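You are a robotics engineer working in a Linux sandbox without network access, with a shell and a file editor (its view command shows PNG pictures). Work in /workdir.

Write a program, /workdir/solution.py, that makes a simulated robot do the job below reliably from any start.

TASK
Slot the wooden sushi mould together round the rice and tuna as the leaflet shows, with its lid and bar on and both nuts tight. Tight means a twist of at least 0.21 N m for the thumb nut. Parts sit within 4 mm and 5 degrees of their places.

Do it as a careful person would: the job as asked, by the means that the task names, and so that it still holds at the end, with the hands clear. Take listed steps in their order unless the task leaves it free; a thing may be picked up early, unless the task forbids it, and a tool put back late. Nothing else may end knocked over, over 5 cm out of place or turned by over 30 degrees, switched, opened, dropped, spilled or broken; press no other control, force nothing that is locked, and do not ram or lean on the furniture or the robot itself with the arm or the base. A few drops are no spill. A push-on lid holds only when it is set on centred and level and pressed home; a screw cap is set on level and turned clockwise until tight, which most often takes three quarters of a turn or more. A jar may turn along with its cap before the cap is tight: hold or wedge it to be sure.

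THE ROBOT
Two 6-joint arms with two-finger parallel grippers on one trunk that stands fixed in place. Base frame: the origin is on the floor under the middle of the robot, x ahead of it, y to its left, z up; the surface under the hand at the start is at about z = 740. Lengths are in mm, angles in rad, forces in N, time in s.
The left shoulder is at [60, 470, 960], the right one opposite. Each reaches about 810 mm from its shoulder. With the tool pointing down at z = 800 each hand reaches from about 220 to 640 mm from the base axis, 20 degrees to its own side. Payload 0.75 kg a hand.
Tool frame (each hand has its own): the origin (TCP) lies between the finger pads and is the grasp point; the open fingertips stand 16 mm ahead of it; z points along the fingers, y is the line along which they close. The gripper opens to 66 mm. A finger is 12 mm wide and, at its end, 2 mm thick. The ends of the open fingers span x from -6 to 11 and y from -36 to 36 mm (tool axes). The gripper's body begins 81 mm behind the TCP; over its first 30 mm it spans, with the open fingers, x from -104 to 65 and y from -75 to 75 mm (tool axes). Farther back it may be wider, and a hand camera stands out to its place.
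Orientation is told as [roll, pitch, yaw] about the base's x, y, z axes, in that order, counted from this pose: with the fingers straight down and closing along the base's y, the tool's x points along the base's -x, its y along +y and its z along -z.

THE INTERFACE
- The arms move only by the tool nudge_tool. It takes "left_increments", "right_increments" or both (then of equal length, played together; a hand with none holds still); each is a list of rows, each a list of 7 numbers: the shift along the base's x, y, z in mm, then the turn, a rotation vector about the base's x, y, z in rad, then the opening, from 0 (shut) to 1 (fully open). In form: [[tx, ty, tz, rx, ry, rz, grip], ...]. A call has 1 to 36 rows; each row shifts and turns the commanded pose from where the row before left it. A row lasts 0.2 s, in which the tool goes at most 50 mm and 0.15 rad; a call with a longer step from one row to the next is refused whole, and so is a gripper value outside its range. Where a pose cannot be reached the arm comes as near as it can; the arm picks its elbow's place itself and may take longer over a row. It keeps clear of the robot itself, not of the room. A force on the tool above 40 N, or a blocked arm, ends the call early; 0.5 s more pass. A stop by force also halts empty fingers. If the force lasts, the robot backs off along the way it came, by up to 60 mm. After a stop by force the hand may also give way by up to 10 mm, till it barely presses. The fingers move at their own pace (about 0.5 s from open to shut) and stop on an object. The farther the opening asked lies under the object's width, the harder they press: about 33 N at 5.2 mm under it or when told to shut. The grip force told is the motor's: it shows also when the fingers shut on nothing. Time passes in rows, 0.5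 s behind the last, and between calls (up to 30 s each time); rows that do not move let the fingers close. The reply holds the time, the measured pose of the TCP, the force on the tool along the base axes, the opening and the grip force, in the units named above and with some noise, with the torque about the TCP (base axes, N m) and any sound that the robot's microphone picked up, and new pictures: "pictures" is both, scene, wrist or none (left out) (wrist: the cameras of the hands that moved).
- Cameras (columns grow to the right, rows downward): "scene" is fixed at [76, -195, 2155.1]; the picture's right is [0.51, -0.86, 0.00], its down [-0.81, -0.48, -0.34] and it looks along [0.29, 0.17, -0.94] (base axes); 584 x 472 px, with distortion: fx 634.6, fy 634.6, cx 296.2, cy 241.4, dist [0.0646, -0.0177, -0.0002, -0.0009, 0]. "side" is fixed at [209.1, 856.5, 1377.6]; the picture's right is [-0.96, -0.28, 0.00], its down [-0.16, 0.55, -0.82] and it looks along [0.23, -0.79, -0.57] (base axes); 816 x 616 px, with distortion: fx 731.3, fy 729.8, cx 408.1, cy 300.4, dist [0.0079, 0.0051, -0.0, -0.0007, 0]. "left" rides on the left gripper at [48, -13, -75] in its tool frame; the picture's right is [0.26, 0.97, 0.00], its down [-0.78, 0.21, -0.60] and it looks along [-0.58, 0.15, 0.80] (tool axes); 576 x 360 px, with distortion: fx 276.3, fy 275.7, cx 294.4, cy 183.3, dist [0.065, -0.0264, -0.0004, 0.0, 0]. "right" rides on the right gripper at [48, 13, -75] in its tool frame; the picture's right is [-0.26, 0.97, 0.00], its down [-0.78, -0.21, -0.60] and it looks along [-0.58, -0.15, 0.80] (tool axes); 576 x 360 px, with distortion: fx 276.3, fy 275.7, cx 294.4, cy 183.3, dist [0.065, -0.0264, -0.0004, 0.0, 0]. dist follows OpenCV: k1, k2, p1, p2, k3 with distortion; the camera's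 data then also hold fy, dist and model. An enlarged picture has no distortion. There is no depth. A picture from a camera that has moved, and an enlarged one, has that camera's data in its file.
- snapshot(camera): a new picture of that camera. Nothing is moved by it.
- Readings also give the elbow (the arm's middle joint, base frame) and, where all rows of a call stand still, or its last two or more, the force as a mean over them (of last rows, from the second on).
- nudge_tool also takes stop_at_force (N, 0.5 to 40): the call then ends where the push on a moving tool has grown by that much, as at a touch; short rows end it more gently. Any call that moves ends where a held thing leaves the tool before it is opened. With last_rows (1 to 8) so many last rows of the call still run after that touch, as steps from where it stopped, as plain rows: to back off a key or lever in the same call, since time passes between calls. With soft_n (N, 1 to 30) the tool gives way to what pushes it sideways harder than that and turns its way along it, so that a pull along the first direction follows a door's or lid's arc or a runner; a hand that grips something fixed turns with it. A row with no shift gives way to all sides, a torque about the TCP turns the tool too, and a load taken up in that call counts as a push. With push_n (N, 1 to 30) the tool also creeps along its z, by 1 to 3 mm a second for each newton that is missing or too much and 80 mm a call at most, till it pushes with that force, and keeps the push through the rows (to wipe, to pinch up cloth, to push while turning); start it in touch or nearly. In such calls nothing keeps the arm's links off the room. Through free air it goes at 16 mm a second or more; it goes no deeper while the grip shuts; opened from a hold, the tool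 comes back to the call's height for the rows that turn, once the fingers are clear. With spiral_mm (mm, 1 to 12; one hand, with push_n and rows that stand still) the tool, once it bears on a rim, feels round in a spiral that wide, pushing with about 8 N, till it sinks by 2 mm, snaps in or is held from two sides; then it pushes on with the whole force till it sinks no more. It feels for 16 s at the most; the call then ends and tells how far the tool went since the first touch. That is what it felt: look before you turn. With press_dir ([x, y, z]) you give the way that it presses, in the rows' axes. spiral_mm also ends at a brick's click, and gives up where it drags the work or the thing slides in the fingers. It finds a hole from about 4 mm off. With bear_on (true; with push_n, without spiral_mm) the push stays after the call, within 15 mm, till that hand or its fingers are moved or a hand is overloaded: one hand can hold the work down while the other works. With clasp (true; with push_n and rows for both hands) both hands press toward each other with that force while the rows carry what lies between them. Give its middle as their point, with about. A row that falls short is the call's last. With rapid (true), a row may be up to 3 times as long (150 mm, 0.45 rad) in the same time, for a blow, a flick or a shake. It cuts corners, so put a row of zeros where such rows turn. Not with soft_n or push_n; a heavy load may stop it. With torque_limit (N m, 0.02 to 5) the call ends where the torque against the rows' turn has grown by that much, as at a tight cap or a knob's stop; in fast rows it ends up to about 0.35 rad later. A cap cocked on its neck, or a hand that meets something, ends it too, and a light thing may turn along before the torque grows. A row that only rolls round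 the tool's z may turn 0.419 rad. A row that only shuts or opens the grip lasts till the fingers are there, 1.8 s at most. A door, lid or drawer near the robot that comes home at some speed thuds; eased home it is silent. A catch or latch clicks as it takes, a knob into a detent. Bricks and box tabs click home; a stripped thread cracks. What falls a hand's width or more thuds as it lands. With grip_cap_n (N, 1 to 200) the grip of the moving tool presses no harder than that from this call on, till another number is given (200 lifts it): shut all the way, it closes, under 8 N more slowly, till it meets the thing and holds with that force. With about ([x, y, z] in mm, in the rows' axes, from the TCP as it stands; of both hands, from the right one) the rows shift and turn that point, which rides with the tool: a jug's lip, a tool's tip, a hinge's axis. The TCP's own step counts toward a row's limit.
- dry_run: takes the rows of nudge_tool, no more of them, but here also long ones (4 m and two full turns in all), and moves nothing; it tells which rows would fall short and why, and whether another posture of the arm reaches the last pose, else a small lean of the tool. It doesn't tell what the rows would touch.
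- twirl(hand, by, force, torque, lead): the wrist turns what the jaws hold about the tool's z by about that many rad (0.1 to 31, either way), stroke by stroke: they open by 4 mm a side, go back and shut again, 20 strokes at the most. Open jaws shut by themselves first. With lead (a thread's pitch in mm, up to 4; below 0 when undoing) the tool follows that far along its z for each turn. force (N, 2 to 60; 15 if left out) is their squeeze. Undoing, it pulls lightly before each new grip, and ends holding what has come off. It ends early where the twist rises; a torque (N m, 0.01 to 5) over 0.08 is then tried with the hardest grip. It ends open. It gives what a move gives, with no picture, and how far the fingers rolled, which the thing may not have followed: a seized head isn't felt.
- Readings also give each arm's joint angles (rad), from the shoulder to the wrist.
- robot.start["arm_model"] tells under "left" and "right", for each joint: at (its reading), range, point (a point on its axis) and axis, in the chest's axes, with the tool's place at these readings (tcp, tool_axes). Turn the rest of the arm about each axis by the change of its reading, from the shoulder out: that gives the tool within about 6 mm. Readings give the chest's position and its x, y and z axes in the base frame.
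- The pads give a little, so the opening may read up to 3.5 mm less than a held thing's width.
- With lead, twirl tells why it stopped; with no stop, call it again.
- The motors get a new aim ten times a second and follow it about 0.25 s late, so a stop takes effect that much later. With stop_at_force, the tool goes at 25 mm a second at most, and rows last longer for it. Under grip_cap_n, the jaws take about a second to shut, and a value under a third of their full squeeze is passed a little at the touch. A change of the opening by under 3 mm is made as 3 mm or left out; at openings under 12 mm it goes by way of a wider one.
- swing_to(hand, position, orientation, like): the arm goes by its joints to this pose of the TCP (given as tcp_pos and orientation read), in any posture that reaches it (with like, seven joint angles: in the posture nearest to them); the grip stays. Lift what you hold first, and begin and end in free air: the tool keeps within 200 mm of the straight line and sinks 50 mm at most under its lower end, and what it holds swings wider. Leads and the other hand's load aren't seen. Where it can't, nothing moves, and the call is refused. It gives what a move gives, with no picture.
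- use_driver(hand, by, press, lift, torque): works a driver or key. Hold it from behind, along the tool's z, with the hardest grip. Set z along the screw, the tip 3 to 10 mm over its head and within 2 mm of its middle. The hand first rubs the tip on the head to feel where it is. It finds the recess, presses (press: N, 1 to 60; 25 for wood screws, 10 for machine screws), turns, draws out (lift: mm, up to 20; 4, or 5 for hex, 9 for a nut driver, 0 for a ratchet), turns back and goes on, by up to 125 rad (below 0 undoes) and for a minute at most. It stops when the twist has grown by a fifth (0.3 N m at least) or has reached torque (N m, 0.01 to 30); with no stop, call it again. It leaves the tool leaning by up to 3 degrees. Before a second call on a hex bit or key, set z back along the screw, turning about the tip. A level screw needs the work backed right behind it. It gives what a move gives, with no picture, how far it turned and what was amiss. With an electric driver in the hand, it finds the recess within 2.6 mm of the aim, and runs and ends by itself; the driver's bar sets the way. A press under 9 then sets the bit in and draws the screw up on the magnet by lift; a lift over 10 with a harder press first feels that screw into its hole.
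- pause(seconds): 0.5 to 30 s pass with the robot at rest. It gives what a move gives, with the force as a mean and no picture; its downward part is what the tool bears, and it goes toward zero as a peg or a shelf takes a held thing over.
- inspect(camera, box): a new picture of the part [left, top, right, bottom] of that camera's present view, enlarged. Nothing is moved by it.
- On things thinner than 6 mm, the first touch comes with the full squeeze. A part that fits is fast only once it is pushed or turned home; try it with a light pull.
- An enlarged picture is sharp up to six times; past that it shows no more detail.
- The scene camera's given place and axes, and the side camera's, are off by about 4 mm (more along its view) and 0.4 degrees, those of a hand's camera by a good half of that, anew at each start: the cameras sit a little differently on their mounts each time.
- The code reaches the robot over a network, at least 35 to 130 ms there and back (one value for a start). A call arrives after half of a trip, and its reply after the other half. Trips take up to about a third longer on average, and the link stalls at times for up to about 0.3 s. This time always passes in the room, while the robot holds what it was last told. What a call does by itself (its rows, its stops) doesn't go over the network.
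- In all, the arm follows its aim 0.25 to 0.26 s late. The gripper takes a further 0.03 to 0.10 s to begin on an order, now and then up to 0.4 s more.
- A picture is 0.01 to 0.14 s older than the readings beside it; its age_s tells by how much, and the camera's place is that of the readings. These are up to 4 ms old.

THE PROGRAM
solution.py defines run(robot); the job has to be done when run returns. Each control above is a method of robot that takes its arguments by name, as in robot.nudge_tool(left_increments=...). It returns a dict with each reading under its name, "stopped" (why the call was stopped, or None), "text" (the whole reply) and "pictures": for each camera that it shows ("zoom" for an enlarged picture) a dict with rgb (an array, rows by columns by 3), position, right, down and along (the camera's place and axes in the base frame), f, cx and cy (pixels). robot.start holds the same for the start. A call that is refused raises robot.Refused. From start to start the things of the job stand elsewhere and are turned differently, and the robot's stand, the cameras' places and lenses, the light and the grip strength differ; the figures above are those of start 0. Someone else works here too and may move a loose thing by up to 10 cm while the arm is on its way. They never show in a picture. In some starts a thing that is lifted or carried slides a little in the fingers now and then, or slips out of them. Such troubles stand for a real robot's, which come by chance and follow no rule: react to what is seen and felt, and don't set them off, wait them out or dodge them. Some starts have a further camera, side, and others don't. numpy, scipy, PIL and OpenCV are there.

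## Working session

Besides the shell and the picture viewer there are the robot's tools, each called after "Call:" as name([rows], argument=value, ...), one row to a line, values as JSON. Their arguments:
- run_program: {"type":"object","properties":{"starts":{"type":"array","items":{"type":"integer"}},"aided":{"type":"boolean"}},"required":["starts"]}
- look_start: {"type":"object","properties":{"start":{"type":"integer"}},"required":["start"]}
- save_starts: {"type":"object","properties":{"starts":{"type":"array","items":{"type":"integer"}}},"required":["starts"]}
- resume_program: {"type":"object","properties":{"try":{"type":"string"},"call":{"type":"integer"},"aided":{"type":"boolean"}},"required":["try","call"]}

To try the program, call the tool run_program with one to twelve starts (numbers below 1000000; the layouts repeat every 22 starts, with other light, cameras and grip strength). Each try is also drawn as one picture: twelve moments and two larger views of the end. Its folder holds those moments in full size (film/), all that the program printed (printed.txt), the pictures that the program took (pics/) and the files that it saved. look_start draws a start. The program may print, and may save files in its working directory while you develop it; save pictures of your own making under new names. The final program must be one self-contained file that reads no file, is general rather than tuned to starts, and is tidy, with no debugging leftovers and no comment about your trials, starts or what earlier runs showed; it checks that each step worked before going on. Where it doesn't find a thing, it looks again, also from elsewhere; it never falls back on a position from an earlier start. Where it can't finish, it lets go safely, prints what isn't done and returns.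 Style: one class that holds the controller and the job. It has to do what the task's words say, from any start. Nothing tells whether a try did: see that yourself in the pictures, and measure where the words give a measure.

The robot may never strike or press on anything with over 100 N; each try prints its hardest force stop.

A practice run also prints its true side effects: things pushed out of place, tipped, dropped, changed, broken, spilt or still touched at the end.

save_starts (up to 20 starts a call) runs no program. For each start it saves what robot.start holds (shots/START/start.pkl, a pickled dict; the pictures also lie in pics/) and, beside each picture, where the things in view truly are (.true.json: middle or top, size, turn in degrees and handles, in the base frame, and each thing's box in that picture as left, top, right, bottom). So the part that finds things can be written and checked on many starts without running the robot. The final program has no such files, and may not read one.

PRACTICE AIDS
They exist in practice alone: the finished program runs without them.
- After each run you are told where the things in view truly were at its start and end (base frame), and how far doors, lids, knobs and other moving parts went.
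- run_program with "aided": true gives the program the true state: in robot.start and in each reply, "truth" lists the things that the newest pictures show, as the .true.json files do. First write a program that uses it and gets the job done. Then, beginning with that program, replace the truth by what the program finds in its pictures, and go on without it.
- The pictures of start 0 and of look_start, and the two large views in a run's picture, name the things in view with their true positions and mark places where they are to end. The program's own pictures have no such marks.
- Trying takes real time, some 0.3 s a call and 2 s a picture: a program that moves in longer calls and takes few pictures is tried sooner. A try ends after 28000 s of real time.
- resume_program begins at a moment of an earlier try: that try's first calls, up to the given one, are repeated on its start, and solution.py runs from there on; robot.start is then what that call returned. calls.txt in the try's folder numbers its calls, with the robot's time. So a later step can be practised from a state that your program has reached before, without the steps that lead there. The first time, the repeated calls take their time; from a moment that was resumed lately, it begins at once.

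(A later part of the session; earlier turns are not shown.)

```bash
cd /workdir/dev; sed -n 420,860p main.py
```

```text
        away = (places - places[index]) * np.exp(-1j * turn[index])
        best[(abs(away.real) < length / 2 + 8) & (abs(away.imag) < width / 2 + 12)] = 0
    return found


# ------------------------------------------------------------------ the parts (origin under the middle, x lengthwise)

POST, STUD_TOP = 126.0, 132.0


def slotted(length, slot, slot_side):
    """A wall with two cross slots, cut from above (slot_side 1) or from below (-1)."""
    spine, teeth = ((0, 24.5), (24.5, 50)) if slot_side > 0 else ((25.5, 50), (0, 25.5))
    tooth = length / 2 - slot - 6.6
    return solid([block(length, 12, *spine), block(2 * slot - 13.2, 12, *teeth)]
                 + [block(tooth, 12, *teeth, x=side * (length - tooth) / 2) for side in (-1, 1)])


def mould_base():
    pieces = [block(290, 130, 0, 2), block(288, 127, 2, 19.8, bevel=1.5), block(159, 49, 17, 28, bevel=1.5)]
    for side in (-1, 1):
        pieces += [block(120, 10, 17, 27.5, y=43 * side, bevel=1.5), block(28, 80, 17, 27.3, x=POST * side, bevel=1),
                   rod(17, 27.3, 96, POST * side), rod(8, 96, STUD_TOP, POST * side, bevel=1)]
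    return solid(pieces)


def food(width):
    return {'rice': solid([block(155, width - 0.5, 0, 24, bevel=5)], creased=False, rough=1.0),
            'tuna': solid([block(76, width, 0, 11, bevel=2)], rough=0.4)}


SQUEEZED = food(44.4)
MODELS = {
    'base': mould_base(),
    **food(46),
    'long wall': slotted(220, 86, 1),
    'end wall': slotted(110, 31, -1),
    'lid': solid([block(157, 48, 0, 14, bevel=1.5), block(70, 24, 11, 32, bevel=1.5)]),
    'bar': solid([block(290, 26, 0, 14)], [rod(9.6, 0, 14, POST * side) for side in (-1, 1)]),
    'nut': solid([rod(24, 0, 5), rod(30, 3.8, 14.8), rod(28.2, 10, 16)], [rod(8.4, 0, 16)]),
    'board': solid([block(800, 300, 0, 9, bevel=2)]),
}
CLIPS = {kind: solid([block(12, 6, 0, 6, x=span * x, y=9.5 * y) for x, y, _ in SIGNS[::2]])
         for kind, span in (('long wall', 55), ('end wall', 47))}
# How a part looks from above, largest first: its colour against the table's, the height of its widest face,
# and the turns about its length (in quarters) in which it may lie.
LOOKS = {kind: Record(colour=np.array(colour), top=top, lies=lies) for kind, (colour, top, lies) in {
    'board': ((-0.7, -0.27, -0.57), 9, [0]), 'base': ((0.45, -0.11, -0.13), 20, [0]),
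    'bar': ((-0.58, 0.09, -0.05), 14, [0, 1]), 'rice': ((0.75, -0.22, -0.44), 24, [0, 1]),
    'lid': ((0.3, -0.1, -0.08), 14, [0, 2, 1, 3]), 'long wall': ((0.55, -0.12, -0.17), 50, [0, 1, 3]),
    'end wall': ((-0.04, 0.14, 0.14), 50, [0, 1, 3]), 'tuna': ((-0.65, 0.75, 0), 11, [0]),
    'nut': ((-0.85, 0.06, 0.7), 16, [0, 2, 1, 3])}.items()}
# Where the fingers take an upright part: how far from its middle at most, and what counts as far; its width
# there, the lowest place for their tips and the top; and how hard they squeeze (N). A part that has fallen
# over is taken by its body, so far aside that the other hand can take it from there.
HOLDS = {kind: Record(**dict(zip(('reach', 'lever', 'width', 'low', 'top', 'squeeze', 'body', 'aside'), values)))
         for kind, values in {
             'rice': (20, 6, 46, 9, 24, 4, 24, 25), 'tuna': (12, 20, 46, 2.5, 11, 4, 11, 20),
             'long wall': (60, 15, 12, 40, 50, 200, 50, 40), 'end wall': (36, 7, 12, 35, 50, 200, 50, 17),
             'lid': (24, 20, 24, 19, 32, 200, 14, 50), 'bar': (120, 15, 26, 3, 14, 200, 14, 40),
             'nut': (0, 1, 30, 4, 16, 200, 16, 0)}.items()}


def seat_at(kind, place, entry, fit, slack=8.0, lead=(0, 0, 25), spin=0.0, floor=0.0, clear=0):
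    """A part's place on the base.

    It comes by way of lead and is aligned within fit while it is clear of all; at the height of entry it
    begins to go in, and it has to end within slack. The fingertips stay above the floor.
    """
    return Record(kind=kind, goal=pose(place, Z * spin), entry=entry, hover=max(entry, clear) + 4, fit=fit,
                  slack=slack, lead=np.array(lead), floor=floor)


# The leaflet's steps, in their order.
SEATS = [seat_at('rice', (0, 0, 28), 0, 0.9, 1.8),
         *[seat_at('tuna', (38.8 * side, 0, 52), 0, 0.9, 2.2, (8 * side, 0, 25)) for side in (1, -1)],
         *[seat_at('long wall', (0, 31 * side, 20), 8, 0.7, 2.2, lead=(0, 12 * side, 40), floor=64.5)
           for side in (1, -1)],
         *[seat_at('end wall', (86 * side, 0, 20), 25, 0.8, spin=np.pi / 2, floor=66, clear=50) for side in (-1, 1)],
         seat_at('lid', (0, 0, 63), 7, 0.8, 3.0),
         seat_at('bar', (0, 0, 96), 36, 0.7),
         *[seat_at('nut', (POST * side, 0, 117), 15, 0.7) for side in (-1, 1)]]
# How far down a nut is screwed, the wrist's roll to each side in a stroke, and a roll that covers one of its knurls.
THREAD, STROKE, KNURL = 7.0, 2.7, 0.48
# The twists (N m) at which a nut has come down, counts as tight if it stands them thrice, and counts as tight at once.
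# The last two lie above the 0.21 that is asked for, as the readings include the wrist's friction.
SNUG, FIRM, TIGHT = 0.15, 0.27, 0.32
# What it costs to put a part down and take it anew, beside the costs of awkward grasps.
DETOUR = 6.0
# The shares of a part's edges that pictures have to bear out for it to count as found, and for the search to end.
FAIR, SURE = 0.5, 0.64
# How many setbacks in one step end the job.
PATIENCE = 6
# How a part may shift unseen: lying on the table and when let go (in its own axes), and held (in the hand's).
NUDGED, SETTLED, SLID = spread((7, 7, 1), (1, 1, 4)), spread(4, 3), spread((5, 0.5, 5), (1, 7, 1))
# How the base may slide on the table while a part is worked into it.
JOLTED = spread((2.5, 2.5, 0), (0, 0, 0.8))
# The table under the board, with the leaflet leaning behind it (in the board's frame).
DESK = solid([block(1600, 1000, -40, 0),
              wedge(np.array([[230 * x, 400 if y > 0 else 270 + 100 * z, 135 + 135 * z] for x, y, z in SIGNS], float))])
# The robot's own deck, the room's wall to its right, and the shelf over the back of the table.
DECK = solid([block(500, 1200, 600, 825, x=-65)])
ROOM = solid([block(1200, 100, 700, 1400, x=300, y=-705)])
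SHELF = solid([block(400, 1400, 1380, 1411, x=745)])


# ------------------------------------------------------------------ the arms

DOWN = np.diag([-1.0, 1.0, -1.0])
JOINTS = [0, 1, 3, 4, 5, 6]
FULL_GAP = 66.0
# How far each joint trails its command for friction and for weight, and the run it needs to slide evenly (rad).
FRICTION, SAG, RUN_UP = np.array([2.3, 14, 7.3, 2.7, 3.8, 2.2]) / 1000, np.array([0, 20, 7.5, 0, 1, 0]) / 1000, 0.012
# What the model of the arm's errors leaves unexplained.
WANDER = spread(0.6, 0.15)
FINGERTIP = np.array([3.8, 0.0, 15.7])
# Sections through a finger: tool z, least and greatest x, inner and outer face beyond half the gap.
FINGER = np.array([[15.7, -1.2, 8.7, 0.0, 1.8], [-22, -14.0, 15.9, 3.4, 19.2],
                   [-50, -24, 29, 6, 28], [-81, -27, 26, 6, 28]])
HAND_BODY = solid([block(70, 150, -115, -81, x=-10), block(70, 44, -150, -83, x=-69),
                   block(30, 54, -112, -81, x=50), block(70, 54, -215, -115, x=-5)])
LINK = solid([block(90, 100, -45, 345)])
# The wrist in the tool's frame, how far from the shoulder it may go, and the elbow's least bend.
WRIST, STRETCH, LEAST_BEND = np.array([0, 0, -199.7]), 592.0, 0.31
# How much wider than a part the fingers open to take it, and to let it go.
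OPENING, RELEASE = 16, 5


@functools.lru_cache(maxsize=None)
def fingers(gap, blunt=0.0):
    """Both fingers at this opening, less so many mm of the tips, which may brush what is near."""
    sections = FINGER.copy()
    sections[0] += blunt * (FINGER[1] - FINGER[0]) / (FINGER[0, 0] - FINGER[1, 0])
    return solid([wedge(np.array([[ends[z][1 + x], side * (gap / 2 + ends[z][3 + y]), ends[z][0]]
                                  for x, y, z in SIGNS.clip(0)]))
                  for ends in zip(sections, sections[1:]) for side in (-1, 1)], creased=False)


def pinch(place, spin, pitch, roll=0.0):
    """A hand from above with its TCP at this place; pitch turns it about its closing line, roll across that."""
    return pose(place, Z * spin) @ pose(turn=X * roll) @ pose(turn=Y * pitch) @ pose(turn=DOWN)


def rank(part):
    return list(LOOKS).index(part.name)


def spins(kind):
    """The turns about its upright that leave a part looking the same."""
    count = 16 if kind == 'nut' else 2
    return np.arange(count) * 2 * np.pi / count


@functools.lru_cache(maxsize=None)
def grasps(kind, quarters=0):
    """Ways to take a part that lies so: the hand's pose in its frame before and after the fingers square it."""
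    hold, found = HOLDS[kind], []
    pitches, rolls = np.linspace(-0.75, 0.75, 11), (0, -0.1, 0.1, -0.2, 0.2, -0.3, 0.3, -0.45, 0.45)
    frame, width, top, turns = np.eye(4), hold.width, hold.top, spins(kind)
    lows = {hold.low, top - 5.5 if 'wall' in kind else hold.low}
    shifts = np.unique(np.linspace(-hold.reach, hold.reach, 9))
    if quarters:
        width, top = np.roll((round(MODELS[kind].size[1]), hold.body), quarters).tolist()
        frame = pose(Z * hold.body / 2, -X * quarters * np.pi / 2) @ pose(-Z * top / 2)
        lows, shifts = {max(top - 16, 3), top - 6}, {0, -hold.aside, hold.aside, -hold.reach, hold.reach}
        turns = (0, np.pi) if quarters % 2 else turns
    elif kind == 'nut':
        pitches, rolls = np.linspace(-1.5, 1.5, 21), (0,)
    for spin, pitch, roll, shift, low in itertools.product(turns, pitches, rolls, shifts, lows):
        height, tips = low + 2.5 * abs(pitch) + abs(roll) * (width + OPENING) / 2, FINGERTIP
        if roll and height + abs(roll) * width / 2 > top - 2:
            continue
        if kind == 'nut' and not quarters:
            height, tips = 9.5, FINGERTIP * (min(abs(pitch) / 0.3, 1), 0, 1) - 5.5 * Z
        askew, square = (frame @ pinch((shift, 0, height), spin, pitch, each) @ pose(-tips) for each in (roll, 0))
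        cost = 4 * pitch ** 2 + 15 * abs(roll) + abs(shift) / hold.lever + 9 * (low > min(lows))
        found += [Record(askew=askew, square=square, pitch=pitch, roll=roll, width=width, quarters=quarters,
                         aside=abs(shift) >= hold.aside, gap=width + opening, cost=cost + OPENING - opening)
                  for opening in ((OPENING,) if roll else (OPENING, OPENING // 2))]
    return found


def within_reach(hand):
    """A hand's pose in its shoulder's frame, shifted level as far as the arm's length demands."""
    wrist = apply(hand, WRIST)
    excess = norm(wrist[:2]) - np.sqrt(max(STRETCH ** 2 - wrist[2] ** 2, 0))
    return pose(-max(excess, 0) * unit(wrist * (1, 1, 0))) @ hand


def forward(chain, angles):
    """The tool's pose, its steps per joint turn (in its own axes), and the joints' places."""
    frame, axes, places = np.eye(4), [], []
    for axis, point, turn in zip(chain.axes, chain.points, angles - chain.home):
        axes.append(frame[:3, :3] @ axis)
        places.append(apply(frame, point))
        rotation = cv2.Rodrigues(axis * turn)[0]
        frame = frame @ pose(point - rotation @ point, rotation)
    frame, axes, places = frame @ chain.tool, np.array(axes), np.array(places)
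    return frame, np.r_[(np.cross(axes, frame[:3, 3] - places) @ frame[:3, :3]).T, (axes @ frame[:3, :3]).T], places


def solve(chain, frame, angles=None):
    """The joint angles that bring the tool to the pose, or as near as they can."""
    angles = (chain.home if angles is None else angles).copy()
    scale = np.repeat((1.0, 200.0), 3)
    for _ in range(40):
        reached, jacobian, _ = forward(chain, angles)
        jacobian = jacobian * scale[:, None]
        step = np.linalg.solve(jacobian.T @ jacobian + np.eye(6), jacobian.T @ (offset(reached, frame) * scale))
        angles += step * min(1.0, 0.4 / (np.abs(step).max() + 1e-12))
        angles[2] = max(angles[2], chain.limits[2, 0])
        if np.abs(step).max() < 1e-5:
            break
    angles[5] = wrap(angles[5])
    return angles


# ------------------------------------------------------------------ the controller and the job

class MouldBuilder:
    """Assembles the sushi mould.

    One Kalman filter holds the poses of all parts and cameras and the errors of the arms' joints.
    Every picture corrects it through the parts' edges, and every move is planned from it.
    """

    def __init__(self, robot):
        self.robot, self.reply = robot, robot.start
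        self.random = np.random.default_rng(0)
        self.state, self.doubt = np.zeros(0), np.zeros((0, 0))
        self.lost = [self.add_node(kind, None, np.eye(4), spread(0, 0), model=MODELS[kind], seat=None, done=False,
                                   doubtful=False, failures=0)
                     for kind in LOOKS for _ in range(max(1, sum(seat.kind == kind for seat in SEATS)))]
        self.parts, self.clips, (self.board, self.base) = [], [], self.lost[:2]
        self.calibrated, self.tries = False, collections.Counter()
        self.board.rest, self.base.rest = pose(turn=-Z * np.pi / 2), pose(turn=Z * np.pi / 2)
        self.left, self.right = self.arms = [self.add_arm(name) for name in ('left', 'right')]
        self.scene = self.add_camera('scene', None, spread((3, 3, 6), 0.3))

    # -------------------------------------------------------------- what is known

    def add_unknowns(self, doubt):
        slot = slice(len(self.state), len(self.state) + len(doubt))
        self.state, self.doubt = np.r_[self.state, np.zeros(len(doubt))], np.pad(self.doubt, (0, len(doubt)))
        self.doubt[slot, slot] = doubt
        return slot

    def add_node(self, name, parent, rest, doubt, **more):
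        return Record(slot=self.add_unknowns(doubt), name=name, parent=parent, rest=rest, chain=None, **more)

    def add_camera(self, name, arm, doubt):
        lens = make_view(self.robot.start['pictures'][name])
        lens.image = lens.rgb = None
        return self.add_node(name, arm, inverse(arm.reading) @ lens.frame if arm else lens.frame, doubt, lens=lens)

    def add_arm(self, name):
        model = self.reply['arm_model'][name]
        home, points, axes, limits = (np.array(model[key])[JOINTS] for key in ('at', 'point', 'axis', 'range'))
        shoulder = points[1]
        stand = self.add_node('stand', None, pose(shoulder + self.reply['chest position']), spread(4, 0.4))
        arm = self.add_node(name, stand, np.eye(4), WANDER, side=np.sign(shoulder[1]), grip=1.0, held=None, grasp=None)
        tool = pose(model['tcp'] - shoulder, Rotation.from_matrix(np.transpose(model['tool_axes'])).as_matrix())
        arm.chain = Record(home=home, points=points - shoulder, axes=unit(axes), limits=limits, tool=tool)
        arm.bias = self.add_unknowns(np.diag([0.02, 0.02, 0.02, 0.05, 0.05, 0.04]) ** 2)
        self.read(arm)
        arm.shoulder = stand.rest[:3, 3]
        arm.trim, arm.way = -SAG, np.ones(6)
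        self.lose_track(arm)
        arm.camera = self.add_camera(name, arm, spread(2.2, 0.25))
        return arm

    def read(self, arm):
        """Takes over the arm's readings from the last reply."""
        turn = Rotation.from_euler('xyz', self.reply[arm.name + '_orientation']).as_matrix()
        arm.reading = pose(self.reply[arm.name + '_tcp_pos'], turn @ DOWN)
        arm.gap = self.reply[arm.name + '_finger_gap']
        arm.angles = solve(arm.chain, inverse(arm.parent.rest) @ arm.reading,
                           np.array(self.reply[arm.name + '_joint angles'])[JOINTS])

    def locate(self, node):
        """A node's pose, and how it steps (in its own axes) with each unknown."""
        if node is None:
            return np.eye(4), np.zeros((6, len(self.state)))
        frame, steps = self.locate(node.parent)
        if node.chain:
            tool, jacobian, _ = forward(node.chain, node.angles + self.state[node.bias])
            frame, steps = frame @ tool, carried(tool) @ steps
            steps[:, node.bias] += jacobian
        own = moved(node.rest, self.state[node.slot])
        steps = carried(own) @ steps
        steps[:, node.slot] += np.eye(6)
        return frame @ own, steps

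    def where(self, node):
        return self.locate(node)[0]

    def relation(self, one, two):
        """The second node's pose in the frame of the first, and its steps."""
        (first, first_steps), (second, second_steps) = self.locate(one), self.locate(two)
        frame = inverse(first) @ second
        return frame, second_steps - carried(frame) @ first_steps

    def loosen(self, node, doubt):
        self.doubt[node.slot, node.slot] += doubt

    def jolt(self, share=1.0):
        """Allows for the base's sliding on the table, and its parts' shifting, while something is worked into it."""
        self.loosen(self.base, JOLTED * share)
        for part in self.parts:
            self.loosen(part, SETTLED / 100 * share * part.done)

    def attach(self, part, parent):
        """From now on the part moves with this parent."""
        change = np.eye(len(self.state))
        part.rest, change[part.slot] = self.relation(parent, part)
        part.parent, self.state[part.slot] = parent, 0
        self.doubt = change @ self.doubt @ change.T

    def place(self, part, parent, frame, doubt):
        """Forgets where the part was, and takes it to have this pose on this parent."""
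        part.parent, part.rest, self.state[part.slot] = parent, frame, 0
        self.doubt[part.slot] = self.doubt[:, part.slot] = 0
        self.loosen(part, doubt)

    def relations(self, camera, parts):
        frames, steps = zip(*(self.relation(camera, part) for part in parts))
        return frames, np.concatenate(steps)

    def correct(self, camera, parts, fit, doubt):
        """Takes fitted poses into the filter; doubt is what the fit started from."""
        steps, before = self.relations(camera, parts)[1], self.state
        gain = self.doubt @ steps.T @ np.linalg.inv(doubt)
        for _ in range(3):
            miss = np.concatenate([offset(*pair) for pair in zip(self.relations(camera, parts)[0], fit.frames)])
            self.state = before + gain @ (miss + steps @ (self.state - before))
        doubt = self.doubt + gain @ (fit.doubt - doubt) @ gain.T
        self.doubt = (doubt + doubt.T) / 2

    # -------------------------------------------------------------- looking

    def arm_solids(self, arm, angles=None, jaws=None):
        """The fingers, the hand's body, the forearm and the upper arm as (solid, pose), now or at these readings."""
        stand = self.where(arm.parent)
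        tool, _, places = forward(arm.chain, (arm.angles if angles is None else angles) + self.state[arm.bias])
        hand, places = stand @ moved(tool, self.state[arm.slot]), apply(stand, places)
        solids = [(jaws or fingers(round(arm.gap)), hand), (HAND_BODY, hand)]
        for start, end in (places[[2, 4]], places[[1, 2]]):
            along = unit(end - start)
            side = unit(np.cross(along, Z) + 1e-6 * Y)
            solids.append((LINK, pose(start, np.c_[np.cross(side, along), side, along])))
        return solids

    def blockers(self, camera):
        """What may hide an edge from this camera: (owner, solid, inverse pose, margin)."""
        found = [(part, part.model, self.where(part), -0.2) for part in self.parts if part is not self.board]
        found += [(camera, SHELF, np.eye(4), 0)] * (camera is self.scene)
        for arm in self.arms:
            solids = self.arm_solids(arm)
            found += [(arm, *solids[0], 1.2)] if arm is camera.parent else [(arm, *each, 4.0) for each in solids]
        return [(owner, model, inverse(frame), margin) for owner, model, frame, margin in found]

    def in_view(self, view, camera, part, edges, blockers):
        """Which of these points of the part lie in the picture, with nothing in front of them."""
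        points, frame = apply(self.where(part), edges[:, :3]), self.where(camera)
        shown, points = in_picture(view, apply(inverse(frame), points)), points + 2 * unit(frame[:3, 3] - points)
        for owner, model, back, margin in blockers:
            if owner is not part:
                shown[shown] = ~hides(model, apply(back, frame[:3, 3]), apply(back, points[shown]), margin)
        return shown

    def visible_edges(self, view, camera, part, blockers):
        """The part's edges that this picture should show, some pixels apart."""
        frame = self.relation(camera, part)[0]
        edges = outline(part.model, inverse(frame)[:3, 3])
        edges = edges[self.in_view(view, camera, part, edges, blockers)]
        ends = [project(view, apply(frame, edges[:, :3] + reach * edges[:, 3:6])) for reach in (0, SPACING)]
        return edges[np.diff(np.cumsum(norm(ends[1] - ends[0])) // 5, prepend=0) > 0]

    def whole_edges(self, view, camera, part):
        """The visible edges of a part and of all that is fitted to it, as if they were one solid's."""
        blockers = self.blockers(camera)
        found = self.visible_edges(view, camera, part, blockers)
        for each in self.parts:
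            if each.parent is part and each.done:
                edges, frame = self.visible_edges(view, camera, each, blockers), self.relation(part, each)[0]
                found = np.r_[found, np.c_[apply(frame, edges[:, :3]), edges[:, 3:6] @ frame[:3, :3].T,
                                           edges[:, 6] + found[:, 6].max(initial=0) + 1, edges[:, 7] + 0.3]]
        return found

    def match(self, view, camera, parts, edges):
        """Fits these parts together; takes in those that the picture bears out, and returns them."""
        while parts:
            frames, steps = self.relations(camera, parts)
            doubt = steps @ self.doubt @ steps.T + block_diag(*[spread(0.1, 0.05)] * len(parts))
            fit = fit_edges(view, frames, edges, doubt, self.random)
            self.note(view, camera, parts, frames, edges, fit)
            # The base and what is on it stand or fall together.
            mould = np.array([len(each) * (self.base in (part, part.parent)) for part, each in zip(parts, edges)])
            good = (fit.support > 0.45) | [part is self.base for part in parts]
            good &= (mould == 0) | (fit.support @ mould > 0.43 * mould.sum())
            if good.all():
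                self.correct(camera, parts, fit, doubt)
                break
            parts, edges = (list(itertools.compress(each, good)) for each in (parts, edges))
        return parts

    def examine(self, view, camera, parts):
        """Fits all of these parts that show well enough; returns those found, and those missed."""
        blockers = self.blockers(camera)
        edges = [self.visible_edges(view, camera, part, blockers) for part in parts]
        shown = [len(each) >= 15 for each in edges]
        parts, edges = (list(itertools.compress(each, shown)) for each in (parts, edges))
        found = self.match(view, camera, parts, edges)
        return found, [part for part in parts if part not in found]

    def find_fingertips(self, arm, view):
        """Learns how the camera sits on the open hand."""
        tips = self.add_node('fingertips', arm, np.eye(4), spread(0.05, 0.01), model=fingers(FULL_GAP))
        edges = self.visible_edges(view, arm.camera, tips, [])
        return self.match(view, arm.camera, [tips], [edges[edges[:, 2] > -15]])

    def note(self, *a):
        pass

    def log(self, *a):
        pass

    def film(self, *a):
        pass

    def photograph(self, camera, points=None):
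        """A new picture, enlarged round these points."""
        lens = camera.lens
        middle, half = lens.size / 2, lens.size / 2
        if points is not None:
            pixels = project(lens, apply(inverse(self.where(camera)), points)).clip(0, lens.size)
            half = half * np.clip((np.ptp(pixels, axis=0) / lens.size).max() + 0.03, 1 / 6, 1)
            middle = ((pixels.min(0) + pixels.max(0)) / 2).clip(half, lens.size - half)
        box = [int(each) for each in (*(middle - half), *(middle + half))]
        return make_view(self.robot.inspect(camera=camera.name, box=box)['pictures']['zoom'])
```

```bash
cd /workdir/dev; sed -n 860,1240p main.py
```

```text
    def corners(self, parts, margin=0):
        return np.concatenate([apply(self.where(part), part.model.box + margin * SIGNS) for part in parts])

    def reconsider(self, view, camera, part, doubt):
        """Whether the picture shows the part; None if too little of it is in view.

        The part is taken to have shifted, within this doubt, if that fits clearly better.
        """
        edges = [self.whole_edges(view, camera, part)]
        if len(edges[0]) < 15:
            return None
        frames, steps = self.relations(camera, [part])
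        known = steps @ self.doubt @ steps.T + spread(0.1, 0.05)
        stayed, shifted = (fit_edges(view, frames, edges, known + doubt * share, self.random) for share in (0.01, 1))
        self.note(view, camera, [part], frames, edges, stayed)
        self.note(view, camera, [part], frames, edges, shifted)
        best, still = max(stayed.support[0], shifted.support[0]), bool(stayed.support[0] > 0.45)
        unsure = part in self.loose() and part.parent is self.board and best < 0.7
        if unsure and self.displaced(part, [(camera, view)], best):
            return False
        if shifted.support[0] < max(FAIR, stayed.support[0] + (0.15 if still else 0.1)) or len(edges[0]) < 30:
            if part.parent is not camera.parent or camera is self.scene:
                self.match(view, camera, [part], edges)
            return still
        self.loosen(part, doubt)
        self.correct(camera, [part], shifted, known + doubt)
        self.loosen(part, doubt / 30)
        return True

    def look(self, camera, points=None):
        """Corrects all parts by a new picture; returns those that it should show and doesn't."""
        return self.examine(self.photograph(camera, points), camera, self.parts)[1]

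    def sight(self, camera, part, doubt, points=None):
        """Corrects all parts by a new picture; tells whether it shows this one, which may have shifted."""
        view = self.photograph(camera, points)
        self.examine(view, camera, [each for each in self.parts if part not in (each, each.parent)])
        return self.reconsider(view, camera, part, doubt)

    # -------------------------------------------------------------- searching

    def free_pixels(self, view, camera):
        """The pixels that show the table or the board, for all that is known."""
        frame, pixels = self.where(camera), np.dstack(np.meshgrid(*(np.arange(2, size, 4) for size in view.size)))
        rays = np.dstack([(pixels - view.centre) / view.f, np.ones(pixels.shape[:2])]).reshape(-1, 3) @ frame[:3, :3].T
        points = frame[:3, 3] + rays * (TABLE + 1 - frame[2, 3]) / rays[:, 2:].clip(max=-0.01)
        solids = [(model, back, margin + 1) for owner, model, back, margin in self.blockers(camera)
                  if owner.parent not in self.lost] + [(DECK, np.eye(4), 0)]
        solids += [(DESK, inverse(lifted(self.where(self.board), -15)), 0)] if self.board in self.parts else []
        hidden = np.any([hides(model, apply(back, frame[:3, 3]), apply(back, points), margin)
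                         for model, back, margin in solids], 0)
        return cv2.resize(1 - hidden.reshape(pixels.shape[:2]).astype(np.float32), tuple(view.size))

    def relief(self, *but):
        """The height of all that is known over each cell of the table, but for these parts."""
        heights = np.zeros(GRID.shape[:2], np.float32)
        for model, frame in self.obstacles(*but):
            corners = apply(frame, model.box)[:, :2]
            near = ((GRID >= corners.min(0)) & (GRID <= corners.max(0))).all(-1)
            heights[near] = np.maximum(heights[near], tops(model, frame, GRID[near]))
        return heights

    def overview(self, camera):
        """Corrects the known parts by a new picture of the table, and returns it."""
        points = np.array([[x, y, TABLE] for x in (190, 740) for y in (-600, 600)]) if camera is self.scene else None
        view = self.photograph(camera, points)
        self.examine(view, camera, [part for part in self.parts if part.parent not in self.lost])
        view.frame, view.free = self.where(camera), self.free_pixels(view, camera)
        return view

    def clues(self, view, part):
        """Where the colours of an overview may show the part."""
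        look, last, found = LOOKS[part.name], heading(self.where(part)[:, 0]), []
        pixels = view.free * likeness(view, view.frame, view.free, look.colour)
        for quarters in look.lies:
            length, width, height = part.model.size[[0, 2, 1] if quarters % 2 else [0, 1, 2]]
            top = (height if quarters else look.top) + 5 * (part is not self.board)
            cells, odds = from_above(view, view.frame, pixels, top), 0.8 if quarters and part.name != 'nut' else 1
            found += [Record(score=score * odds, place=np.array([x, y, TABLE]), turn=last + wrap(turn - last, np.pi),
                             quarters=quarters, scatter=7)
                      for score, x, y, turn in blots(cells, length, width, part.name == 'nut' and quarters % 2 == 0)]
        found.sort(key=lambda clue: -clue.score)
        self.log('  clues', part.name, [(round(float(c.score), 2), c.place[:2].round().tolist(), c.quarters) for c in found[:4]])
        return [clue for clue in found[:6] if clue.score > max(0.14, 0.5 * found[0].score)]

    def rests(self, part, places, turns):
        """The poses in which the part comes to rest on all else, from these turns with its middle over these places."""
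        relief = self.relief(part, *(each for each in self.parts if each.parent is part))
        turns = np.broadcast_to(turns, (len(places), 3, 3))
        return settle(part.model, places, turns, -widened(-relief, CELL), self.random)

    def restings(self, part, clues, views):
        """Unlike poses in which the part may rest near the clues: their own, then others as the colours favour them."""
        model, look, count = part.model, LOOKS[part.name], 1200 // len(clues)
        starts = [[*clue.place, clue.quarters * np.pi / 2, 0, clue.turn] for clue in clues]
        for clue, start in zip(clues, list(starts)):
            scatter = (*[clue.scatter] * 3, 0.35, 0.1, 2 * clue.scatter / model.size[0])
            more = start + self.random.standard_normal((count, 6)) * scatter
            more[:, 3] += (self.random.choice(look.lies, count) - clue.quarters) * np.pi / 2
            starts += list(more)
        places, angles = np.hsplit(np.array(starts), 2)
        frames = self.rests(part, places, Rotation.from_euler('xyz', angles).as_matrix())
        turns, middles, scores = frames[:, :3, :3], frames[:, :3] @ (*model.middle, 1), np.zeros(len(frames))
        points = 0.85 * (model.stuff - model.middle) @ turns.transpose(0, 2, 1) + middles[:, None]
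        for view in views:
            pixels = project(view, apply(inverse(view.frame), points))
            colours = sample(likeness(view, view.frame, view.free, look.colour), pixels)
            areas = np.abs(unit(view.frame[:3, 3] - middles[0]) @ turns) @ (1 / model.size)
            scores += (colours.mean(1) - 0.2).clip(0) * areas
        scores[:len(clues)] = np.inf
        ends = turns[..., 0] * (model.size[0] - model.size[1]) / 2
        marks = np.stack([middles * (1, 1, 3), ends * (1, 1, 3), 70 * turns[..., 2]], 1)
        left = np.array([lie(frame) in look.lies for frame in frames])
        for index in np.argsort(-scores, kind='stable'):
            if left[index]:
                left &= norm(marks - marks[index]).max(1) > 15
                yield frames[index]

    def lying(self, part, frame, lean=0.0):
        """A guess that the part lies about so, as (parent, pose there, doubt); the more it leans, the less sure."""
        lean = max(lean, min(0.25 * leaning(frame) + 0.08 * bool(lie(frame)), 0.12))
        middle, half = apply(frame, part.model.middle), part.model.size[0] / 2
        across = carried(inverse(pose(middle, Z * heading(frame[:, 0]))) @ frame)
        turns = 0.01 + np.array([lean, lean * min(40 / half, 1), np.clip(6 / half, 0.05, 0.12)])
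        doubt = across @ spread((7, 5, 0.5 + 20 * lean), np.degrees(turns)) @ across.T
        return self.board, inverse(self.where(self.board)) @ frame, doubt

    def weigh(self, part, sights):
        """Corrects the part by each of these pictures in turn; returns the share of its edges that they bear out."""
        borne, shown = 0, 10
        for camera, view in sights:
            edges = [self.whole_edges(view, camera, part)]
            if len(edges[0]) >= 15:
                frames, steps = self.relations(camera, [part])
                doubt = steps @ self.doubt @ steps.T + spread(0.1, 0.05)
                fit = fit_edges(view, frames, edges, doubt, self.random)
                borne, shown = borne + fit.support[0] * len(edges[0]), shown + len(edges[0])
                if borne < 0.36 * shown:
                    break
                if fit.support[0] > 0.4:
                    self.correct(camera, [part], fit, doubt)
        return borne / shown

    def trial(self, part, guess, sights):
        """What these pictures make of a guess at the part's pose. What is known stays as it is."""
        kept = self.state.copy(), self.doubt.copy(), part.parent, part.rest
        self.place(part, *guess)
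        merit = self.weigh(part, sights)
        frame, steps = self.relation(part.parent, part)
        found = Record(merit=merit, guess=(part.parent, frame, steps @ self.doubt @ steps.T), frame=self.where(part),
                       sights=sights)
        self.state, self.doubt, part.parent, part.rest = kept
        return found

    def sights(self, cameras, points):
        return [(camera, self.photograph(camera, points)) for camera in cameras]

    def search_near(self, part, clues, view, closely):
        """The best find near these clues from an overview; looking closely, both hands' cameras help."""
        cameras, views, place = [self.scene], [view], clues[0].place
        if closely:
            for arm in sorted(self.arms, key=lambda each: norm(each.shoulder - place)):
                self.look_from(arm, place + 40 * Z)
            cameras += [arm.camera for arm in self.arms]
            views += [self.overview(arm.camera) for arm in self.arms]
            clues = clues + [clue for each in views[1:] for clue in self.clues(each, part)[:2]
                             if norm(clue.place - place) < 100]
        if part is self.board:
            frames = [level(part.model, clue.place, clue.turn) for clue in clues]
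            guesses = [(None, frame, spread((20, 20, 2), (0.2, 0.2, 3))) for frame in frames]
        else:
            frames = list(itertools.islice(self.restings(part, clues, views), 200 if closely else 10))
            guesses = [self.lying(part, frame, 0.08 * closely) for frame in frames]
        if part.parent:
            seats = [self.where(self.base) @ seat.goal for seat in self.free_seats(part)]
            guesses[:0] = [self.lying(part, frame, 0.1) for frame in (self.where(part), *seats)
                           if min(norm(frame[:2, 3] - clue.place[:2]) for clue in clues) < 80]
        points = np.concatenate([apply(frame, part.model.box + 20 * SIGNS) for frame in frames[:40]])
        sights, finds = self.sights(cameras, points), []
        for guess in guesses:
            finds.append(self.trial(part, guess, sights))
            best = max(finds, key=lambda find: find.merit)
            if best.merit > SURE and (len(finds) > 15 if closely else not lie(best.frame)):
                break
        self.log('  searched', len(finds), finds.index(best), np.sort([find.merit for find in finds])[::-1][:6].round(2).tolist())
        for _ in range(3 * (part is not self.board)):
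            twins = [self.trial(part, self.lying(part, frame, 0.04 * closely), sights)
                     for frame in self.twins(part, best.frame)]
            before, best = best, max([best, *twins], key=lambda find: find.merit)
            if best.merit < before.merit + 0.03:
                break
        return best

    def twins(self, part, frame):
        """Poses that look much like this one: shifted along its long edges, turned over, or tipped the other way."""
        middle = frame @ pose(part.model.middle)
        along = np.outer((-0.2, -0.1, 0.1, 0.2), part.model.size[0] * frame[:3, 0])
        nudges = 12 * np.array([X, -X, Y, -Y])
        rests = self.rests(part, middle[:3, 3] + np.r_[along, nudges], frame[:3, :3])
        found = [*(pose(shift) @ frame for shift in along), middle @ pose(turn=X * np.pi) @ pose(-part.model.middle),
                 *rests[:4], *(pose(-nudge) @ each for nudge, each in zip(nudges, rests[4:]))]
        return [each for each in found if lie(each) in LOOKS[part.name].lies]

    def search(self, part, clues, view, closely):
        """Follows up the clues to a lost part, the best first, and takes the best find if it will do."""
        finds = []
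        while clues and not any(find.merit > SURE for find in finds):
            best = max(clues, key=lambda clue: clue.score)
            near = [clue for clue in clues if norm(clue.place - best.place) < 30 + clue.scatter + best.scatter]
            clues = [clue for clue in clues if clue not in near]
            finds.append(self.search_near(part, near, view, closely))
            finds[-1].worth = finds[-1].merit + best.score / 3
            if closely:
                self.park_both()
            self.log('  find', finds[-1].merit, best.score, apply(finds[-1].frame, part.model.middle), finds[-1].frame[:3, 2].round(2).tolist())
        found = max((find for find in finds if find.merit > FAIR), key=lambda find: find.worth, default=None)
        if found:
            self.place(part, *found.guess)
            self.weigh(part, found.sights[:1])
            self.lost.remove(part)
            self.parts, part.doubtful = sorted([*self.parts, part], key=rank), not closely and lie(found.frame) > 0
            self.log('FOUND', part.name, 'closely' * closely, apply(self.where(part), part.model.middle), 'merit', found.merit, 'up', self.where(part)[:3, 2].round(2).tolist(), self.versus(part))
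            self.film(part)

    def displaced(self, part, sights, merit):
        """Whether the pictures fit the part clearly better than with this merit when it is shifted along its length."""
        frame = self.where(part)
        finds = [self.trial(part, self.lying(part, frame @ pose(X * part.model.size[0] * share)), sights)
                 for share in np.linspace(-0.4, 0.4, 9)]
        self.log('  displaced?', merit, [(round(float(f.merit), 2), round(offset(frame, f.frame)[0])) for f in finds if f.merit > merit - 0.05])
        return any(find.merit > max(merit + 0.04, FAIR) and abs(offset(frame, find.frame)[0]) > 10 for find in finds)

    def versus(self, *a):
        pass

    def lose(self, part):
        self.log('LOST', part.name)
        self.attach(part, self.board)
        self.parts.remove(part)
        part.seat, part.done = None, False
        self.lost = sorted([*self.lost, part], key=rank)

    # -------------------------------------------------------------- moving

    def other(self, arm):
        return self.right if arm is self.left else self.left

    def aim(self, arm, hand, near=None):
        """The joint readings at which the hand truly has this pose."""
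        local = inverse(self.where(arm.parent)) @ hand @ inverse(moved(arm.rest, self.state[arm.slot]))
        return solve(arm.chain, local, near) - self.state[arm.bias]

    def take(self, reply):
        """Takes in a move's reply; the farther a hand has gone, the less is known of its place."""
        self.reply = reply
        for arm in self.arms:
            before = arm.reading
            self.read(arm)
            gone = norm(offset(before, arm.reading) * np.repeat((1, 150), 3))
            kept = np.exp(-(gone + 15 * (gone > 0.3)) / 400)
            self.state[arm.slot] *= kept
            self.doubt[arm.slot] *= kept
            self.doubt[:, arm.slot] *= kept
            self.loosen(arm, (1 - kept ** 2) * WANDER)

    def row(self, arm, frame):
        """The row that takes the commanded pose on to this one. The robot rounds rows to 0.1 mm and 0.01 degree."""
        shift = (frame - arm.sent)[:3, 3].round(1)
        turn = np.radians(np.degrees(rotvec(frame @ inverse(arm.sent))).round(2))
        arm.sent = pose(arm.sent[:3, 3] + shift, (pose(turn=turn) @ arm.sent)[:3, :3])
        return [*shift.tolist(), *turn.tolist(), arm.grip]

    def send(self, commands, **options):
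        """Plays joint commands, given for each arm that moves, as rows. False if they were cut short."""
        rows = {arm: [] for arm in commands}
        for angles in zip(*commands.values()):
            ends = [forward(arm.chain, each)[0] for arm, each in zip(commands, angles)]
            steps = [offset(arm.sent, end) for arm, end in zip(commands, ends)]
            count = int(max(max(norm(step[:3]) / 46, norm(step[3:]) / 0.14) for step in steps)) + 1
            for arm, start, step in zip(commands, [arm.sent for arm in commands], steps):
                rows[arm] += [self.row(arm, moved(start, step * (index + 1) / count)) for index in range(count)]
        for first in range(0, len(rows[arm]), 36):
            self.take(self.robot.nudge_tool(**options, **{
                arm.name + '_increments': each[first:first + 36] for arm, each in rows.items()}))
            if self.reply['stopped'] or 'out of reach' in self.reply['text']:
                for arm in commands:
                    self.lose_track(arm)
                return False
        return True

    def lose_track(self, arm):
        """After a call that ends by itself, the commanded pose is known only to be near the measured one."""
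        arm.target = arm.stuck = arm.angles
        arm.sent, arm.anchored = forward(arm.chain, arm.angles)[0], False

    def anchor(self, arm):
        """In free air, sets the commanded pose to what it is taken to be."""
        frame = arm.parent.rest @ arm.sent
        self.take(self.robot.swing_to(
            hand=arm.name, position=frame[:3, 3].tolist(), like=np.insert(arm.angles, 2, 0).tolist(),
            orientation=Rotation.from_matrix(frame[:3, :3] @ DOWN).as_euler('xyz').tolist()))
        arm.anchored = True

    def commands(self, arm, path):
        """The commands that take the joints along the path in spite of their sag and friction."""
        commands, (lowest, highest) = [], arm.chain.limits.T
        path = np.clip(path, lowest + 0.04, highest - 0.04)
        for angles in path:
            ahead = (angles - arm.stuck) * arm.way
            back = ahead < -0.002
            arm.way, arm.stuck = np.where(back, -arm.way, arm.way), np.where(back | (ahead > 0), angles, arm.stuck)
            commands.append((angles + arm.trim + arm.way * FRICTION).clip(lowest + 0.01, highest - 0.01))
            commands[-1][2] = max(commands[-1][2], LEAST_BEND)
        arm.target = path[-1]
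        return commands

    def learn(self, arm, most):
        """Puts the joints' miss of their aim down to the arm's sag, up to so many rad."""
        miss = (arm.target - arm.angles).clip(-most, most)
        arm.trim = (arm.trim + miss - 0.55 * miss.clip(-0.004, 0.004)).clip(-0.1, 0.1)

    def follow(self, arm, path, learn=0.03, **options):
        """Takes the joints along a path; False if the arm was stopped."""
        done = self.send({arm: self.commands(arm, path)}, **options)
        self.learn(arm, learn * done)
        if arm.held and not self.holding(arm):
            raise Setback(f'the {arm.held.name} has slipped from the fingers')
        return done

    def line(self, arm, start, end, pace):
        """Joint angles from one set to another, with the hand's height changing evenly; pace is in mm a row."""
        first, last = (forward(arm.chain, angles)[0] for angles in (start, end))
        swing = np.abs(end - start) @ (0.6, 0.4, 0.4, 0.6, 0.5, 0.6)
        count = int(max(norm(last[:3, 3] - first[:3, 3]), 300 * swing) / pace) + 1
        path = []
        for share in np.arange(1, count) / count:
            angles = start + share * (end - start)
            frame = forward(arm.chain, angles)[0]
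            frame[2, 3] = first[2, 3] + share * (last[2, 3] - first[2, 3])
            path.append(solve(arm.chain, within_reach(frame), angles))
        return [*path, end]

    def go(self, arm, hand, pace=6.0, learn=0.03, **options):
        """Moves the hand straight on to a true pose nearby."""
        start, end = (forward(arm.chain, angles)[0]
                      for angles in (arm.target, self.aim(arm, self.reachable(arm, hand), arm.target)))
        step = offset(start, end)
        count, path = int(max(norm(step[:3]), 150 * norm(step[3:])) / pace) + 1, [arm.target]
        for share in np.arange(1, count + 1) / count:
            path.append(solve(arm.chain, moved(start, share * step), path[-1]))
        return self.follow(arm, path[1:], learn, **options)

    def glide(self, arm, hand, lead, learn=0.03):
        """Comes to a pose from a little way off, slowly and with every joint sliding, which lands best."""
        end = self.aim(arm, hand, arm.angles)
        run = end - self.aim(arm, self.reachable(arm, pose(lead) @ hand), end)
        way = np.where(np.abs(run) > 0.002, np.sign(run), (1, 1, 1, -1, 1, 1))
        start = end - way * np.maximum(np.abs(run), RUN_UP)
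        path = self.line(arm, arm.target, start, 10.0)
        count = max(10, round(norm(lead) / 3))
        return self.follow(arm, [*path, start, *np.linspace(start, end, count + 1)[1:]], learn)

    def wiggle(self, arm, hand, radius):
        """Moves the hand level in a rosette round a pose, which works a part past the edges that it rests on."""
        shifts = [radius * np.sin(4 * turn) * pose(turn=Z * turn)[:3, 0] for turn in np.linspace(0, 2 * np.pi, 33)[1:]]
        return self.follow(arm, [self.aim(arm, pose(shift) @ hand, arm.target) for shift in shifts], learn=0)

    def reachable(self, arm, hand):
        """The pose, drawn toward the shoulder if it lies beyond the arm's reach."""
        stand = self.where(arm.parent)
        return stand @ within_reach(inverse(stand) @ hand)

    def obstacles(self, *but):
        """All that the arms must keep clear of, as (solid, pose)."""
        found = [(DECK, np.eye(4)), (ROOM, np.eye(4))]
        found += [(part.model, self.where(part)) for part in self.parts if part not in but]
        fixed = [(DESK, np.eye(4)), *self.clips] if self.board in self.parts else []
        return found + [(model, self.where(self.board) @ frame) for model, frame in fixed]

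    def room(self, arm, angles, jaws, obstacles, load=()):
```

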